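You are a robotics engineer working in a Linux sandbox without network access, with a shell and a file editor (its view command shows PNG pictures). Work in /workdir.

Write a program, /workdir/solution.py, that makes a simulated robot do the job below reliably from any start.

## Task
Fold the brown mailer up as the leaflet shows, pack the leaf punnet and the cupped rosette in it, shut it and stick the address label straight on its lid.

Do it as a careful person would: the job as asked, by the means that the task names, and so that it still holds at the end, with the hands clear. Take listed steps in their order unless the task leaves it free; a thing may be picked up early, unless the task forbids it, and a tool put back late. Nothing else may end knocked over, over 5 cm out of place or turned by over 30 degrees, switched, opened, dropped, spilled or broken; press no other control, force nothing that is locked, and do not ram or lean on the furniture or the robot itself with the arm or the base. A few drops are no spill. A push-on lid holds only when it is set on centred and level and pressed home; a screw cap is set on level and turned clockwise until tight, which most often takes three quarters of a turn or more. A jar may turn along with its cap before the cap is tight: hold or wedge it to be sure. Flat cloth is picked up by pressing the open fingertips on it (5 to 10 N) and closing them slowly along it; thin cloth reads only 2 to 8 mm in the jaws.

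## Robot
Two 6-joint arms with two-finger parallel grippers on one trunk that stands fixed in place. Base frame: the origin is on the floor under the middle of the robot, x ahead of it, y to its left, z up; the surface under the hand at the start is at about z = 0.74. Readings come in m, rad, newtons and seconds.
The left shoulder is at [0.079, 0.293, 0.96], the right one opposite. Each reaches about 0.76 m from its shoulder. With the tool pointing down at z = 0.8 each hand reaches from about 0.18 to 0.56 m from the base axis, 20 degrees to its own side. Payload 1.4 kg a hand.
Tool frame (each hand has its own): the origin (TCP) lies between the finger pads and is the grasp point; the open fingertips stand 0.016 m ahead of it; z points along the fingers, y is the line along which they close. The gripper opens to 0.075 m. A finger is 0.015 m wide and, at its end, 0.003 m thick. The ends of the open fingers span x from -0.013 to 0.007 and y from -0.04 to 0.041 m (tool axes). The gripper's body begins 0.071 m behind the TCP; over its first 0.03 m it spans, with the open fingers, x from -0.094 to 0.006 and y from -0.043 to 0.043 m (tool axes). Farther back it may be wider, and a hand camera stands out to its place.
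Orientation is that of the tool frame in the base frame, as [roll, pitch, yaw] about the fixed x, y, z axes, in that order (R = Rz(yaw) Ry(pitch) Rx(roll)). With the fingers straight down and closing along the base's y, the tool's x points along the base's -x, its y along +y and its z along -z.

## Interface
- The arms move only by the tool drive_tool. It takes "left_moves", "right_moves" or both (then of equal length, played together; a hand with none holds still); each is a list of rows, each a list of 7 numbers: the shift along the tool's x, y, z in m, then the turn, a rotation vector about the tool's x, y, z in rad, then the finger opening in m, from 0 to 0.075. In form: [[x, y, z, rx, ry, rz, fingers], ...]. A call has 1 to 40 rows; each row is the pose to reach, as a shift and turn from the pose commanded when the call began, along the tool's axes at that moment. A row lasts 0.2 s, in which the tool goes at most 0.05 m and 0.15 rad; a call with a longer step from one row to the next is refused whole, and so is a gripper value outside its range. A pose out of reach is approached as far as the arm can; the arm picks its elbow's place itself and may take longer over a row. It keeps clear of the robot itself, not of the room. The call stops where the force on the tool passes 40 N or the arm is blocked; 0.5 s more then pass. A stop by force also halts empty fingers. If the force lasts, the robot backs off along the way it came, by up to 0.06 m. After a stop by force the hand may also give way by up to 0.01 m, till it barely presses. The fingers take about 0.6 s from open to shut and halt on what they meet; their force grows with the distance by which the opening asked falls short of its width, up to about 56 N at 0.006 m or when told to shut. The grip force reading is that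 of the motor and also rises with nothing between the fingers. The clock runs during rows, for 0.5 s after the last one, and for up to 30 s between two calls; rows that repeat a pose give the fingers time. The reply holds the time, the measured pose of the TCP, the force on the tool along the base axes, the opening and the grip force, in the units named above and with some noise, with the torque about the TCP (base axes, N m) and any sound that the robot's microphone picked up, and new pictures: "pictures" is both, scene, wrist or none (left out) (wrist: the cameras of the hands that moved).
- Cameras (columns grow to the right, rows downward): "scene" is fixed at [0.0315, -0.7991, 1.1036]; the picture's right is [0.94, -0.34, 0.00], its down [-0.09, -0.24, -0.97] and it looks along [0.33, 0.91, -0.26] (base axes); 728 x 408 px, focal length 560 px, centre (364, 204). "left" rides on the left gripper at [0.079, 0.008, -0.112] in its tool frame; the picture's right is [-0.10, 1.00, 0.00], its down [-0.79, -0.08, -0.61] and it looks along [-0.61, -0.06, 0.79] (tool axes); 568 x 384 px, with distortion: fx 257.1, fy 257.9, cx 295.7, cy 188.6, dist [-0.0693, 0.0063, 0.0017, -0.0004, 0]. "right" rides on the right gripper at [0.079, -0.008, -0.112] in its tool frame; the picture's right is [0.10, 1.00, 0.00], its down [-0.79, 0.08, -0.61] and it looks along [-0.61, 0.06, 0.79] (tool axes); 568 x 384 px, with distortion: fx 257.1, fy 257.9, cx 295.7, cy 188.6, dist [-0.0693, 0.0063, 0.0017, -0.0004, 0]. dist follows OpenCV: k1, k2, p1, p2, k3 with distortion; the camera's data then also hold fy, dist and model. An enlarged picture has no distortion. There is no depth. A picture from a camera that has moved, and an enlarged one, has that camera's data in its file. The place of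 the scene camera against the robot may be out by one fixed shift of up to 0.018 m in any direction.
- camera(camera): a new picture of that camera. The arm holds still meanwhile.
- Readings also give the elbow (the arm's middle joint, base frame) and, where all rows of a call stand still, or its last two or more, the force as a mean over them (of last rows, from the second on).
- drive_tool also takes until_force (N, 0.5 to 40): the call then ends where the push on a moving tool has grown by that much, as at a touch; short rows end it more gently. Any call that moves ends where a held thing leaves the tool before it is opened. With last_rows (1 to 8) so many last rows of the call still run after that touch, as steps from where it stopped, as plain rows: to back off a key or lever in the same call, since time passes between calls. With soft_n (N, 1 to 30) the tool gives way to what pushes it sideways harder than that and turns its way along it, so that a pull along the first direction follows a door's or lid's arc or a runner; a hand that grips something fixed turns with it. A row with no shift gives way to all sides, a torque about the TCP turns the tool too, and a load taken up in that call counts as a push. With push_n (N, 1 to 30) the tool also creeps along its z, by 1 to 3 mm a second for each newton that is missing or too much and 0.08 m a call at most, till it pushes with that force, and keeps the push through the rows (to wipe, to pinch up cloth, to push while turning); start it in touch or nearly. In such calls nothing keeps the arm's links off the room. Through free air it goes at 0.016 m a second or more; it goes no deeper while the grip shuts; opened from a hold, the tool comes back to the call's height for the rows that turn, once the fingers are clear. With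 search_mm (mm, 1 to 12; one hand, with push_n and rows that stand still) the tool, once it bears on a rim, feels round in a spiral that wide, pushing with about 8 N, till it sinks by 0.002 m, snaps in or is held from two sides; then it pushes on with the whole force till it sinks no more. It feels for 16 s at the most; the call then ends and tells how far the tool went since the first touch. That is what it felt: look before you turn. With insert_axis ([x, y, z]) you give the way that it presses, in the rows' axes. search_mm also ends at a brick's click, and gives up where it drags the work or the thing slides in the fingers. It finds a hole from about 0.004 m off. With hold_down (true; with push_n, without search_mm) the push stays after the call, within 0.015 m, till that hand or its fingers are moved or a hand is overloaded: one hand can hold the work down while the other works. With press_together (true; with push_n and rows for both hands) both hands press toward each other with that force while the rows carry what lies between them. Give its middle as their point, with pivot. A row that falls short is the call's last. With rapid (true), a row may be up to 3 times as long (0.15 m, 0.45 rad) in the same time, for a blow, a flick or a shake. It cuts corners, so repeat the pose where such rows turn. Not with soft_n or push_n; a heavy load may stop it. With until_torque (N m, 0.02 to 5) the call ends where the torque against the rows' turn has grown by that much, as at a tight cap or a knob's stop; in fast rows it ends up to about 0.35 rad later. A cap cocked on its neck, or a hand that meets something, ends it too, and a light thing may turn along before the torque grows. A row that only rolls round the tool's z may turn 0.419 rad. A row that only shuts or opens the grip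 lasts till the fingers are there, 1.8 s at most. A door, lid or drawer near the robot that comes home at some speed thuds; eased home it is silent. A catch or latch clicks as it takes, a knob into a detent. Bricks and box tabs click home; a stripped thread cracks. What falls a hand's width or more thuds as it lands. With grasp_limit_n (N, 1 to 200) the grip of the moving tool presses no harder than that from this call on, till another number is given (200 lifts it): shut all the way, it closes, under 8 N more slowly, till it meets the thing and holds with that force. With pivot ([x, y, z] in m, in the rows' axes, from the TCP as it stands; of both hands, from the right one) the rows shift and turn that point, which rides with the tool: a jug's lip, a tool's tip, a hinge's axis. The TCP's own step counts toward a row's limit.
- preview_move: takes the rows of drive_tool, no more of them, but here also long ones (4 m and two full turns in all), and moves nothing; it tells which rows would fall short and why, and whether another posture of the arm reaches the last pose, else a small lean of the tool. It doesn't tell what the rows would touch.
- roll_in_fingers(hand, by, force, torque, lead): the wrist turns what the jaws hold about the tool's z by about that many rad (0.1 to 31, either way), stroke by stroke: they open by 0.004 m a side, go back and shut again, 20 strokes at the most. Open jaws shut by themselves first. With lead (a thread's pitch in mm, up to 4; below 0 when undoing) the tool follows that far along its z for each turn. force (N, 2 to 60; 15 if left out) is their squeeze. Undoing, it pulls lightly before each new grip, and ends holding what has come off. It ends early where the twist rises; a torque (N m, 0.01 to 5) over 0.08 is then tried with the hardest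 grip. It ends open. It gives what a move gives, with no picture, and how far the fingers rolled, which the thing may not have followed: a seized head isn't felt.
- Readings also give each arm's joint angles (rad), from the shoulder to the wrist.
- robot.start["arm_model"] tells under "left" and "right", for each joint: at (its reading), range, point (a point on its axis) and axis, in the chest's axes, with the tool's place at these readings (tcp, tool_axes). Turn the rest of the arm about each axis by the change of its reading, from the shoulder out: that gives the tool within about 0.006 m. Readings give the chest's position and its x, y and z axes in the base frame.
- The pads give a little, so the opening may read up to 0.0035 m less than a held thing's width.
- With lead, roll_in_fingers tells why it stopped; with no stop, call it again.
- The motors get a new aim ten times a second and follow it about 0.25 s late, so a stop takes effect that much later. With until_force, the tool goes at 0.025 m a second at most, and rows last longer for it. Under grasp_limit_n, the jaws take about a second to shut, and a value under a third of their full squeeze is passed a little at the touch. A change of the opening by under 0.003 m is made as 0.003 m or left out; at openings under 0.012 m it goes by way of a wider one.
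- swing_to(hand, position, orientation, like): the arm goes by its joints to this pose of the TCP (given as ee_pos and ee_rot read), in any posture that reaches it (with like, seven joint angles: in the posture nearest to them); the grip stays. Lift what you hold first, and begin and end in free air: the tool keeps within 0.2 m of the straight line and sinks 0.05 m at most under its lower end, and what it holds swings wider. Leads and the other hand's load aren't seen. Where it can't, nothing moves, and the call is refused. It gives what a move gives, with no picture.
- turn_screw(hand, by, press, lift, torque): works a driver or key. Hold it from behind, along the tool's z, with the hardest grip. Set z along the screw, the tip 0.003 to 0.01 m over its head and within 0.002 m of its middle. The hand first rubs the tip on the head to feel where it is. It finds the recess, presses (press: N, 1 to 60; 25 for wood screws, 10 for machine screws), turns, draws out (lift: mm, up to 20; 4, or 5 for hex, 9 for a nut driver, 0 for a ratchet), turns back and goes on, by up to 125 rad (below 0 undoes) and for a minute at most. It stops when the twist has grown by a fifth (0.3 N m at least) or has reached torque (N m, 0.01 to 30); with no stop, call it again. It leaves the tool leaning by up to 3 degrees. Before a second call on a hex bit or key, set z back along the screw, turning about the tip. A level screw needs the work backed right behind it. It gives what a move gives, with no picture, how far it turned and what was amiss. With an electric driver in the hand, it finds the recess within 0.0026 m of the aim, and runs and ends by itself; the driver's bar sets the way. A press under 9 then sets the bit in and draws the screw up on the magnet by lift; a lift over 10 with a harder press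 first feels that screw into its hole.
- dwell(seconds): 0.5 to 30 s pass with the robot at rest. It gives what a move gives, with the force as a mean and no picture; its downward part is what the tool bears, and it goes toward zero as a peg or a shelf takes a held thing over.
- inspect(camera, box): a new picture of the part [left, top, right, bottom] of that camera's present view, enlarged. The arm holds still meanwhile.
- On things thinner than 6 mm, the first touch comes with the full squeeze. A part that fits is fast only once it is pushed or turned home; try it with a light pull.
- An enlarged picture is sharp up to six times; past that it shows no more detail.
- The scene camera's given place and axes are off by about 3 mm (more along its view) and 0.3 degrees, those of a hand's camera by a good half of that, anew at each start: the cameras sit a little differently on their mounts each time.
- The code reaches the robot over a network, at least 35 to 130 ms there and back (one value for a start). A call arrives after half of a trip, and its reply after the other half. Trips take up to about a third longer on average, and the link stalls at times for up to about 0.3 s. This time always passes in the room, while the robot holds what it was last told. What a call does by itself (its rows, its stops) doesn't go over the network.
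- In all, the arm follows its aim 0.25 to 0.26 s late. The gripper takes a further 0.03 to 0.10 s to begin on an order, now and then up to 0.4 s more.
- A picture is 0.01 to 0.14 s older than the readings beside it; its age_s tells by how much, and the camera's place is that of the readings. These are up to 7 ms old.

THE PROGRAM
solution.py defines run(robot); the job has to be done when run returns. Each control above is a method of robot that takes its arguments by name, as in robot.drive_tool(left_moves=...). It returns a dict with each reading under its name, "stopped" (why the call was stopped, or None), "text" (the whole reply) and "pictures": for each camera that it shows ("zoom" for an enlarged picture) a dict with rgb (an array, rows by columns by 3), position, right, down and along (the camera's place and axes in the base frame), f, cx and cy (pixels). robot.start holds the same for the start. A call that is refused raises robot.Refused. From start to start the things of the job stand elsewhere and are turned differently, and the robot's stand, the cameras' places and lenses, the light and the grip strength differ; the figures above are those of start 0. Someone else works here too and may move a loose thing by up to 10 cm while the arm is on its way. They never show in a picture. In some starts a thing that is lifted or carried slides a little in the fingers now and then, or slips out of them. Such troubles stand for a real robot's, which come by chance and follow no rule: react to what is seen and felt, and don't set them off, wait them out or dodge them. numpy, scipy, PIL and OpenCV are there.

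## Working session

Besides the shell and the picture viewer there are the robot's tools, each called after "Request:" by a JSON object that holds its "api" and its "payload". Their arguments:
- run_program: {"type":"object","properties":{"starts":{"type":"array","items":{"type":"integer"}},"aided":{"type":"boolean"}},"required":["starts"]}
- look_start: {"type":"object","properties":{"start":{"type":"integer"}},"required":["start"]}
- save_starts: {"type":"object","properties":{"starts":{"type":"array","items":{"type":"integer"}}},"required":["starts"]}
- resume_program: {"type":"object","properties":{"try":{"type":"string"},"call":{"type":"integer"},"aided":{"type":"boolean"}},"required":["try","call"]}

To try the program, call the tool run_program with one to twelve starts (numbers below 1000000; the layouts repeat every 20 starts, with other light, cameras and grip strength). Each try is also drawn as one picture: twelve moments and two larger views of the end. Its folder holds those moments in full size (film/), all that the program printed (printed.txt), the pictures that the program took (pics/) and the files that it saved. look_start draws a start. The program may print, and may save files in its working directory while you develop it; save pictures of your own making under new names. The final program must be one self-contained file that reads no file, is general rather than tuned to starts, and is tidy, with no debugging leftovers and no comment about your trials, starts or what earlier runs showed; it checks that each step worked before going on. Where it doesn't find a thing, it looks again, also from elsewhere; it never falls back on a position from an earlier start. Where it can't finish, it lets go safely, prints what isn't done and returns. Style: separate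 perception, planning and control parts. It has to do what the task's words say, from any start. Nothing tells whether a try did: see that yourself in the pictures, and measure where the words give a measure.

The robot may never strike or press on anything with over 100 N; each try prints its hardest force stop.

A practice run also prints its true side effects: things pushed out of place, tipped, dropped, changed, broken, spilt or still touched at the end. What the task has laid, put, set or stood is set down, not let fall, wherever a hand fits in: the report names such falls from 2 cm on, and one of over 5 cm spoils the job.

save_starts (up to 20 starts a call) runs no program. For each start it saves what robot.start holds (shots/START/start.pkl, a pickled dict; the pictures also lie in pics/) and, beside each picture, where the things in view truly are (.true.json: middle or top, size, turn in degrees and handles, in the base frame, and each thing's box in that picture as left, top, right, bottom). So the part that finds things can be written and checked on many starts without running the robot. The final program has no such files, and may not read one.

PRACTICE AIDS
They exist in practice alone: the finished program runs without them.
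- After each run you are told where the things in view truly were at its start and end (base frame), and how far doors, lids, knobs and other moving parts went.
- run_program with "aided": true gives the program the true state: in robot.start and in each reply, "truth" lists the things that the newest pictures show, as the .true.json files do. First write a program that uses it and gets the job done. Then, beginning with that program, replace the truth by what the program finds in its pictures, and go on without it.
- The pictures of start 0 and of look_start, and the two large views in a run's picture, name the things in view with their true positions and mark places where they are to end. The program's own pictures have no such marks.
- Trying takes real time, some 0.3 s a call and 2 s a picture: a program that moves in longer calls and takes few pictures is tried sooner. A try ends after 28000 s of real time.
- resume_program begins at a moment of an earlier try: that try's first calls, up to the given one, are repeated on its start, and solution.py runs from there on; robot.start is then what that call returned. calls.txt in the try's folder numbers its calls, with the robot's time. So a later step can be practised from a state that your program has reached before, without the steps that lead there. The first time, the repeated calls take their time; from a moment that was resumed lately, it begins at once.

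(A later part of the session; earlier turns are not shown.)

```bash
cd /workdir; wc -l src/*.py; ls dev | tr '\n' ' '
```

```text
  180 src/a_geom.py
   96 src/b_body.py
   83 src/b_box.py
   81 src/c_cam.py
  169 src/d_flat.py
   59 src/e_plan.py
  154 src/e_stroke.py
  220 src/f_ctl.py
  100 src/g_folds.py
   25 src/h_goods.py
  127 src/i_lid.py
 1294 total
a.png b.png blank.png build.py cal1.py cal2.py common.py common2.py ctl0.py e1.py e10.py e11.py e12.py e13.py e14.py e15.py e16.py e17.py e18.py e19.py e2.py e20.py e21.py e22.py e23.py e24.py e25.py e26.py e27.py e28.py e29.py e3.py e30.py e31.py e32.py e33.py e34.py e35.py e36.py e37.py e38.py e39.py e4.py e40.py e41.py e42.py e43.py e44.py e5.py e6.py e7.py e8.py e9.py flat.py kin.py lay.py lib.py lib_old.py mont.py off.py ov.py piv.py pr.py pv.py rect.py spy.py t.py t1.py t2.py # NOTES (dev)
```

```bash
cd /workdir; cat src/a_geom.py src/b_body.py src/b_box.py
```

```text
import copy
import re
from functools import partial

import cv2
import numpy as np
from scipy.optimize import least_squares
from scipy.spatial.transform import Rotation

# ======================================================================
# Geometry and arm kinematics
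# ======================================================================

X, Y, Z = np.eye(3)
MM = 0.001
DEG = np.pi / 180
HANDS = ("left", "right")


class Trouble(Exception):
    """A step cannot be done, or did not work."""


def unit(v):
    v = np.asarray(v, float)
    return v / np.linalg.norm(v)


def rot_about(k, angle):
    """Rotations about the k-th axis; like most functions here, for one angle or for an array of them."""
    i, j = (k + 1) % 3, (k + 2) % 3
    R = np.zeros(np.shape(angle) + (3, 3))
    R[..., k, k] = 1
    R[..., i, i] = R[..., j, j] = np.cos(angle)
    R[..., j, i] = np.sin(angle)
    R[..., i, j] = -R[..., j, i]
    return R


rot_x, rot_y, rot_z = (partial(rot_about, k) for k in range(3))


def from_rotvec(v):
    return cv2.Rodrigues(np.array(v, float))[0]


def to_rotvec(R):
    return Rotation.from_matrix(R).as_rotvec()


def pose(R, p):
    T = np.zeros(np.broadcast_shapes(np.shape(R)[:-2], np.shape(p)[:-1]) + (4, 4))
    T[..., :3, :3], T[..., :3, 3], T[..., 3, 3] = R, p, 1
    return T


def shift(p):
    return pose(np.eye(3), p)


def twist(x):
    """The pose made of the shift x[:3] and the rotation vector x[3:6]."""
    return pose(from_rotvec(x[3:6]), x[:3])


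def untwist(T):
    return np.r_[T[:3, 3], to_rotvec(T[:3, :3])]


def inv(T):
    return pose(T[:3, :3].T, -T[:3, :3].T @ T[:3, 3])


def apply(T, points):
    points = np.asarray(points, float)
    offset = T[..., None, :3, 3] if points.ndim > 1 else T[..., :3, 3]
    return points @ T[..., :3, :3].swapaxes(-1, -2) + offset


def axes(z, x_hint):
    """The orientation with the given z axis whose x axis is nearest to the hint."""
    z = unit(z)
    x = unit(x_hint - z * np.dot(x_hint, z))
    return np.column_stack([x, np.cross(z, x), z])


def heading(a):
    return np.array([np.cos(a), np.sin(a), 0.0])


def yaw_of(T):
    return np.arctan2(T[1, 0], T[0, 0])


def wrap(a):
    return (a + np.pi) % (2 * np.pi) - np.pi


DOWN = np.diag([-1.0, 1.0, -1.0])
SHOULDER = {"left": np.array([0.06, 0.3, 0.96]), "right": np.array([0.06, -0.3, 0.96])}
SHOULDER_OFFSET, UPPER_ARM, WRIST_LINK = 0.02, 0.264, 0.074
FOREARM, FOREARM_BEND = np.hypot(0.245, 0.06), np.arctan2(0.06, 0.245)
WRIST_TO_TCP = np.array([0.044, 0.0, 0.1663])
JOINT_LOW = np.array([-2.58, -1.535, FOREARM_BEND + 0.2, -1.535, 0.035, -2.059])
JOINT_HIGH = np.array([2.58, 2.059, 3.054, 1.535, 3.106, 2.059])
TIP = np.array([-0.001, 0.0, 0.016])


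def chain(hand, q):
    """Points on the six joint axes, the axes, and the pose of the TCP."""
    q1, q2, q3, q4, q5, q6 = np.moveaxis(q, -1, 0)
    turret = rot_z(q1)
    shoulder = SHOULDER[hand] + turret[..., 0] * SHOULDER_OFFSET
    elbow = shoulder + (turret @ rot_y(q2))[..., 2] * UPPER_ARM
    wrist = elbow + (turret @ rot_y(q2 + q3 - FOREARM_BEND))[..., 2] * FOREARM
    pitched = turret @ rot_y(q2 + q3 + q4 - np.pi)
    centre = wrist - pitched[..., 2] * WRIST_LINK
    yawed = pitched @ rot_x(np.pi / 2 - q5)
    R = yawed @ rot_z(-q6) @ DOWN
    points = np.stack([np.broadcast_to(SHOULDER[hand], centre.shape), shoulder, elbow, wrist, centre, centre], -2)
    directions = np.stack([turret[..., 2], *[turret[..., 1]] * 3, -pitched[..., 0], -yawed[..., 2]], -2)
    return points, directions, pose(R, centre + R @ WRIST_TO_TCP)


def forward(hand, q):
    return chain(hand, q)[2]


def jacobian(hand, q, point=TIP):
    points, directions, T = chain(hand, q)
    return np.vstack([np.cross(directions, apply(T, point) - points).T, directions.T])


def inverse(hand, T):
    """Joint angles for a pose of the TCP. Where the arm is too short, it is stretched toward the pose."""
    R = T[..., :3, :3]
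    x, y, z = np.moveaxis(T[..., :3, 3] - R @ WRIST_TO_TCP - SHOULDER[hand], -1, 0)
    turret = np.arctan2(y, x)
    local = rot_z(-turret) @ R
    yaw = -np.arcsin(np.clip(local[..., 1, 2], -1, 1))
    pitch = np.arctan2(-local[..., 0, 2], -local[..., 2, 2])
    out, up = np.hypot(x, y) - SHOULDER_OFFSET + WRIST_LINK * np.sin(pitch), z + WRIST_LINK * np.cos(pitch)
    bend = np.arccos(np.clip((out * out + up * up - UPPER_ARM ** 2 - FOREARM ** 2) / (2 * UPPER_ARM * FOREARM), -1, 1))
    q2 = np.arctan2(out, up) - np.arctan2(FOREARM * np.sin(bend), UPPER_ARM + FOREARM * np.cos(bend))
    q3 = bend + FOREARM_BEND
    rest = rot_x(yaw) @ rot_y(-pitch) @ local @ DOWN
    roll = -np.arctan2(rest[..., 1, 0], rest[..., 0, 0])
    return np.stack([turret, q2, q3, pitch + np.pi - q2 - q3, yaw + np.pi / 2, roll], -1)


def joint_margin(q):
    return np.minimum(q - JOINT_LOW, JOINT_HIGH - q).min(-1)


def gravity_torque(hand, q):
    """A rough figure for the torque that the arm's own weight puts on each joint."""
    p, directions, T = chain(hand, q)
    masses = ((1.5, (p[1] + p[2]) / 2, 2), (1.0, (p[2] + p[3]) / 2, 3), (0.8, p[4], 4),
              (0.75, p[4] + 0.07 * T[:3, 2], 6))
    torque = np.zeros(6)
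    for mass, centre, count in masses:
        arm = centre - p[:count]
        torque[:count] += 9.81 * mass * (directions[:count, 1] * arm[:, 0] - directions[:count, 0] * arm[:, 1])
    return torque


def read_pose(reply, hand):
    return pose(Rotation.from_euler("xyz", reply[hand + "_ee_rot"]).as_matrix(), reply[hand + "_ee_pos"])


def tip_pose(R, p, point=TIP):
    """The pose of the TCP that puts a point of the tool at p."""
    return pose(R, np.asarray(p, float) - R @ point)


def blend(A, B, t, point=TIP):
    """A pose between A and B, such that the given point of the tool goes straight."""
    R = A[:3, :3] @ from_rotvec(t * to_rotvec(A[:3, :3].T @ B[:3, :3]))
    return tip_pose(R, (1 - t) * apply(A, point) + t * apply(B, point), point)



# ======================================================================
# The robot's shape, as balls
# ======================================================================

def ball_row(a, b, count):
    """Evenly spaced balls (x, y, z, radius) from a to b, given in mm."""
    return np.linspace(a, b, count) * MM


FINGER_BALLS = np.vstack([
    ball_row((-1, 1.5, 12, 4.5), (-3, 5, -17, 7.5), 5), ball_row((-5, 7, -28, 9.5), (-8, 12, -58, 13), 3),
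    ball_row((-10, 2, 4, 4.5), (-33, 5, -21, 6), 5), ball_row((-19, 5, -18, 8), (-30, 11, -56, 13), 3),
    ball_row((-40, 6, -32, 8), (-58, 9, -50, 10), 3), ball_row((-52, 12, -60, 12), (-88, 11, -61, 10), 3)])
PALM_BALLS = np.vstack([
    *(ball_row((-82, y, -80, 14), (-6, y, -80, 14), 5) for y in (-30, 0, 30)),
    ball_row((-44, 0, -105, 33), (-44, 0, -166, 35), 3), ball_row((-82, 0, -98, 16), (-82, 0, -98, 16), 1)])
CAMERA_BALLS = {hand: np.vstack([ball_row((0, 0, -118, 9), (62, 6 * side, -120, 8), 5),
                                 ball_row((82, 8 * side, -120, 17), (82, 8 * side, -120, 17), 1)])
                for hand, side in (("left", 1), ("right", -1))}
WRIST_BALLS = np.vstack([ball_row((72, 0, 0, 40), (62, 0, 35, 40), 2), ball_row((0, 0, 74, 46), (30, 0, 60, 40), 2)])
FOREARM_BALLS = ball_row((-60, 0, 0, 42), (-60, 0, 245, 38), 6)
UPPER_ARM_BALLS = ball_row((0, 0, 0, 50), (0, 0, 264, 50), 5)


def hand_balls(hand, opening):
    """The gripper in its tool frame."""
    finger = FINGER_BALLS + [0, opening / 2, 0, 0]
    return np.vstack([finger, finger * [1, -1, 1, 1], PALM_BALLS, CAMERA_BALLS[hand]])


def moved_balls(T, balls):
    centres = apply(T, balls[:, :3])
    return np.concatenate([centres, np.broadcast_to(balls[:, 3:], centres.shape[:-1] + (1,))], -1)


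def arm_balls(hand, q, opening):
    """Gripper, wrist, forearm and upper arm in the base frame."""
    points, directions, T = chain(hand, q)
    back, side = -directions[..., 4, :], directions[..., 3, :]
    wrist = pose(np.stack([back, side, np.cross(back, side)], -1), points[..., 4, :])
    forearm = pose(rot_z(q[..., 0]) @ rot_y(q[..., 1] + q[..., 2]), points[..., 2, :])
    upper_arm = pose(rot_z(q[..., 0]) @ rot_y(q[..., 1]), points[..., 1, :])
    return np.concatenate([moved_balls(T, hand_balls(hand, opening)), moved_balls(wrist, WRIST_BALLS),
                           moved_balls(forearm, FOREARM_BALLS), moved_balls(upper_arm, UPPER_ARM_BALLS)], -2)


def gap_between(a, b):
    """The least distance between the balls `a` (or each of several such sets) and the balls `b`."""
    squares = (a[..., :3] ** 2).sum(-1, keepdims=True) + (b[:, :3] ** 2).sum(1) - 2 * a[..., :3] @ b[:, :3].T
    return (np.sqrt(np.maximum(squares, 0)) - a[..., 3:] - b[:, 3]).min((-1, -2))


class Slab:
    """A convex outline in the plane z = 0 of some frame, with a thickness."""

    def __init__(self, outline, thickness):
        corners = cv2.convexHull(np.array(outline, np.float32)[:, :2].copy())[:, 0].astype(float)
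        sides = np.roll(corners, -1, 0) - corners
        normals = sides[:, ::-1] * [1, -1] / np.linalg.norm(sides, axis=1, keepdims=True)
        self.corners, self.thickness = corners, thickness
        self.planes = np.vstack([(0, 0, 1, 0), np.c_[normals, np.zeros(len(sides)), -(normals * corners).sum(1)]])


def cuboid(length, width, height):
    return Slab(np.array([(1, 1), (-1, 1), (-1, -1), (1, -1)]) * [length / 2, width / 2], height)


class Blocks:
    """Obstacles by name, each a pose and a slab."""

    def __init__(self, slabs):
        self.names = list(slabs)
        self.planes = [(slab.planes @ inv(T)).astype(np.float32) for T, slab in slabs.values()]
        self.half = [np.float32(slab.thickness / 2) for _, slab in slabs.values()]

    def distances(self, balls):
        """The distance of each ball (columns) from each obstacle (rows)."""
        centres, radii = np.c_[balls[:, :3], np.ones(len(balls))].T.astype(np.float32), balls[:, 3].astype(np.float32)
        rows = []
        for planes, half in zip(self.planes, self.half):
            heights = planes @ centres
            beside, above = heights[1:].max(0), np.abs(heights[0]) - half
            outside = np.sqrt(np.maximum(beside, 0) ** 2 + np.maximum(above, 0) ** 2)
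            rows.append(outside + np.minimum(np.maximum(beside, above), 0) - radii)
        return np.array(rows)

    def gaps(self, balls):
        """The least distance of each obstacle from a set of balls, or from each of several sets."""
        return self.distances(balls.reshape(-1, 4)).reshape(-1, *balls.shape[:-1]).min(-1)


PLINTH = (shift([0.0, 0.0, 0.82]), cuboid(0.344, 1.1, 0.09))
TABLE_TOP, CARD = 0.74, 0.003



# ======================================================================
# The mailer: panels on creases. Its frame has u to the right, v toward the lid and w up.
# ======================================================================

BACKING = 0.03


class Panel:
    """A panel of the blank: its outline when flat, and the crease on which it folds up (given in mm)."""

    def __init__(self, parent, crease, outward, outline):
        self.parent = parent
        self.outward = np.array([*outward, 0.0])
        self.axis = np.cross(self.outward, Z)
        self.crease = self.outward * crease * MM
        self.outline = np.c_[np.array(outline) * MM, np.zeros(len(outline))]
        self.slab, self.thick_slab = Slab(self.outline, CARD), Slab(self.outline, CARD + BACKING)

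    def fold(self, angle):
        R = from_rotvec(self.axis * angle)
        return pose(R, self.crease - R @ self.crease)


def mirrored(half):
    return [*half, *((-u, v) for u, v in half[::-1])]


PANELS = {
    "base": Panel(None, 0, (0, 1), mirrored([(83.3, -49), (83.3, 49)])),
    "front": Panel("base", 49, (0, -1), mirrored([(80, -49), (80, -112.9), (11.5, -112.9), (8, -104)])),
    "back": Panel("base", 49, (0, 1), mirrored([(80, 49), (80, 112.9), (72.3, 112.9), (72.3, 111.6)])),
    "lid": Panel("back", 111.6, (0, 1), mirrored([(72.2, 111.6), (72.2, 206.4)])),
    "tuck": Panel("lid", 206.4, (0, 1), mirrored([(67.6, 206.4), (67.6, 245), (66.2, 251), (61.4, 258.6),
                                                  (54, 263.7), (48, 265)]))}
SIDE = {"left": -1, "right": 1}
for side_name, side_sign in SIDE.items():
    for part, holder, place, corners in (
            ("outer", "base", 83.3, [(83.3, -50.6), (147.6, -50.6), (147.6, 50.6), (83.3, 50.6)]),
            ("top", side_name + " outer", 146.3, [(146.3, -46.5), (153.1, -46.5), (153.1, 46.5), (146.3, 46.5)]),
            ("inner", side_name + " top", 153.1, [(153.1, -46.5), (214.6, -43.7), (214.6, 43.7), (153.1, 46.5)]),
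            ("front ear", "front", 80, [(80, -53.3), (80, -110.2), (100.3, -109.3), (125.1, -94.6), (125.1, -56.9),
                                        (121.3, -53.3)]),
            ("back ear", "back", 80, [(80, 53.3), (121.3, 53.3), (125.1, 56.9), (125.1, 94.6), (100.3, 109.3),
                                      (80, 110.2)]),
            ("wing", "lid", 72.2, [(72.2, 116.4), (81, 117.1), (90.6, 120.7), (106, 131.8), (126.3, 155.8),
                                   (126.3, 182.1), (72.2, 201.4)])):
        PANELS[f"{side_name} {part}"] = Panel(holder, place, (side_sign, 0), [(side_sign * u, v) for u, v in corners])


def family(name):
    """A panel and all that hang on it."""
    return [name, *(member for child, panel in PANELS.items() if panel.parent == name for member in family(child))]


class Mailer:
    """Where the mailer is, and how far each crease is folded."""

    def __init__(self, T, angles=None):
        self.pose = T
        self.angles = {name: 0.0 for name in PANELS} | (angles or {})

    def folded(self, **degrees):
        return Mailer(self.pose, self.angles | {name: angle * DEG for name, angle in degrees.items()})

    def placed(self, T):
        return Mailer(T, self.angles)

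    def toward(self, other, t):
        angles = {name: a + t * (other.angles[name] - a) for name, a in self.angles.items()}
        return Mailer(blend(self.pose, other.pose, t, np.zeros(3)), angles)

    def poses(self):
        """For each panel, what takes its points from the flat blank to the base frame."""
        poses = {None: self.pose}
        for name, panel in PANELS.items():
            poses[name] = poses[panel.parent] @ panel.fold(self.angles[name])
        return poses

    def boxes(self):
        poses = self.poses()
        return {name: (poses[name], panel.slab) for name, panel in PANELS.items()}
```

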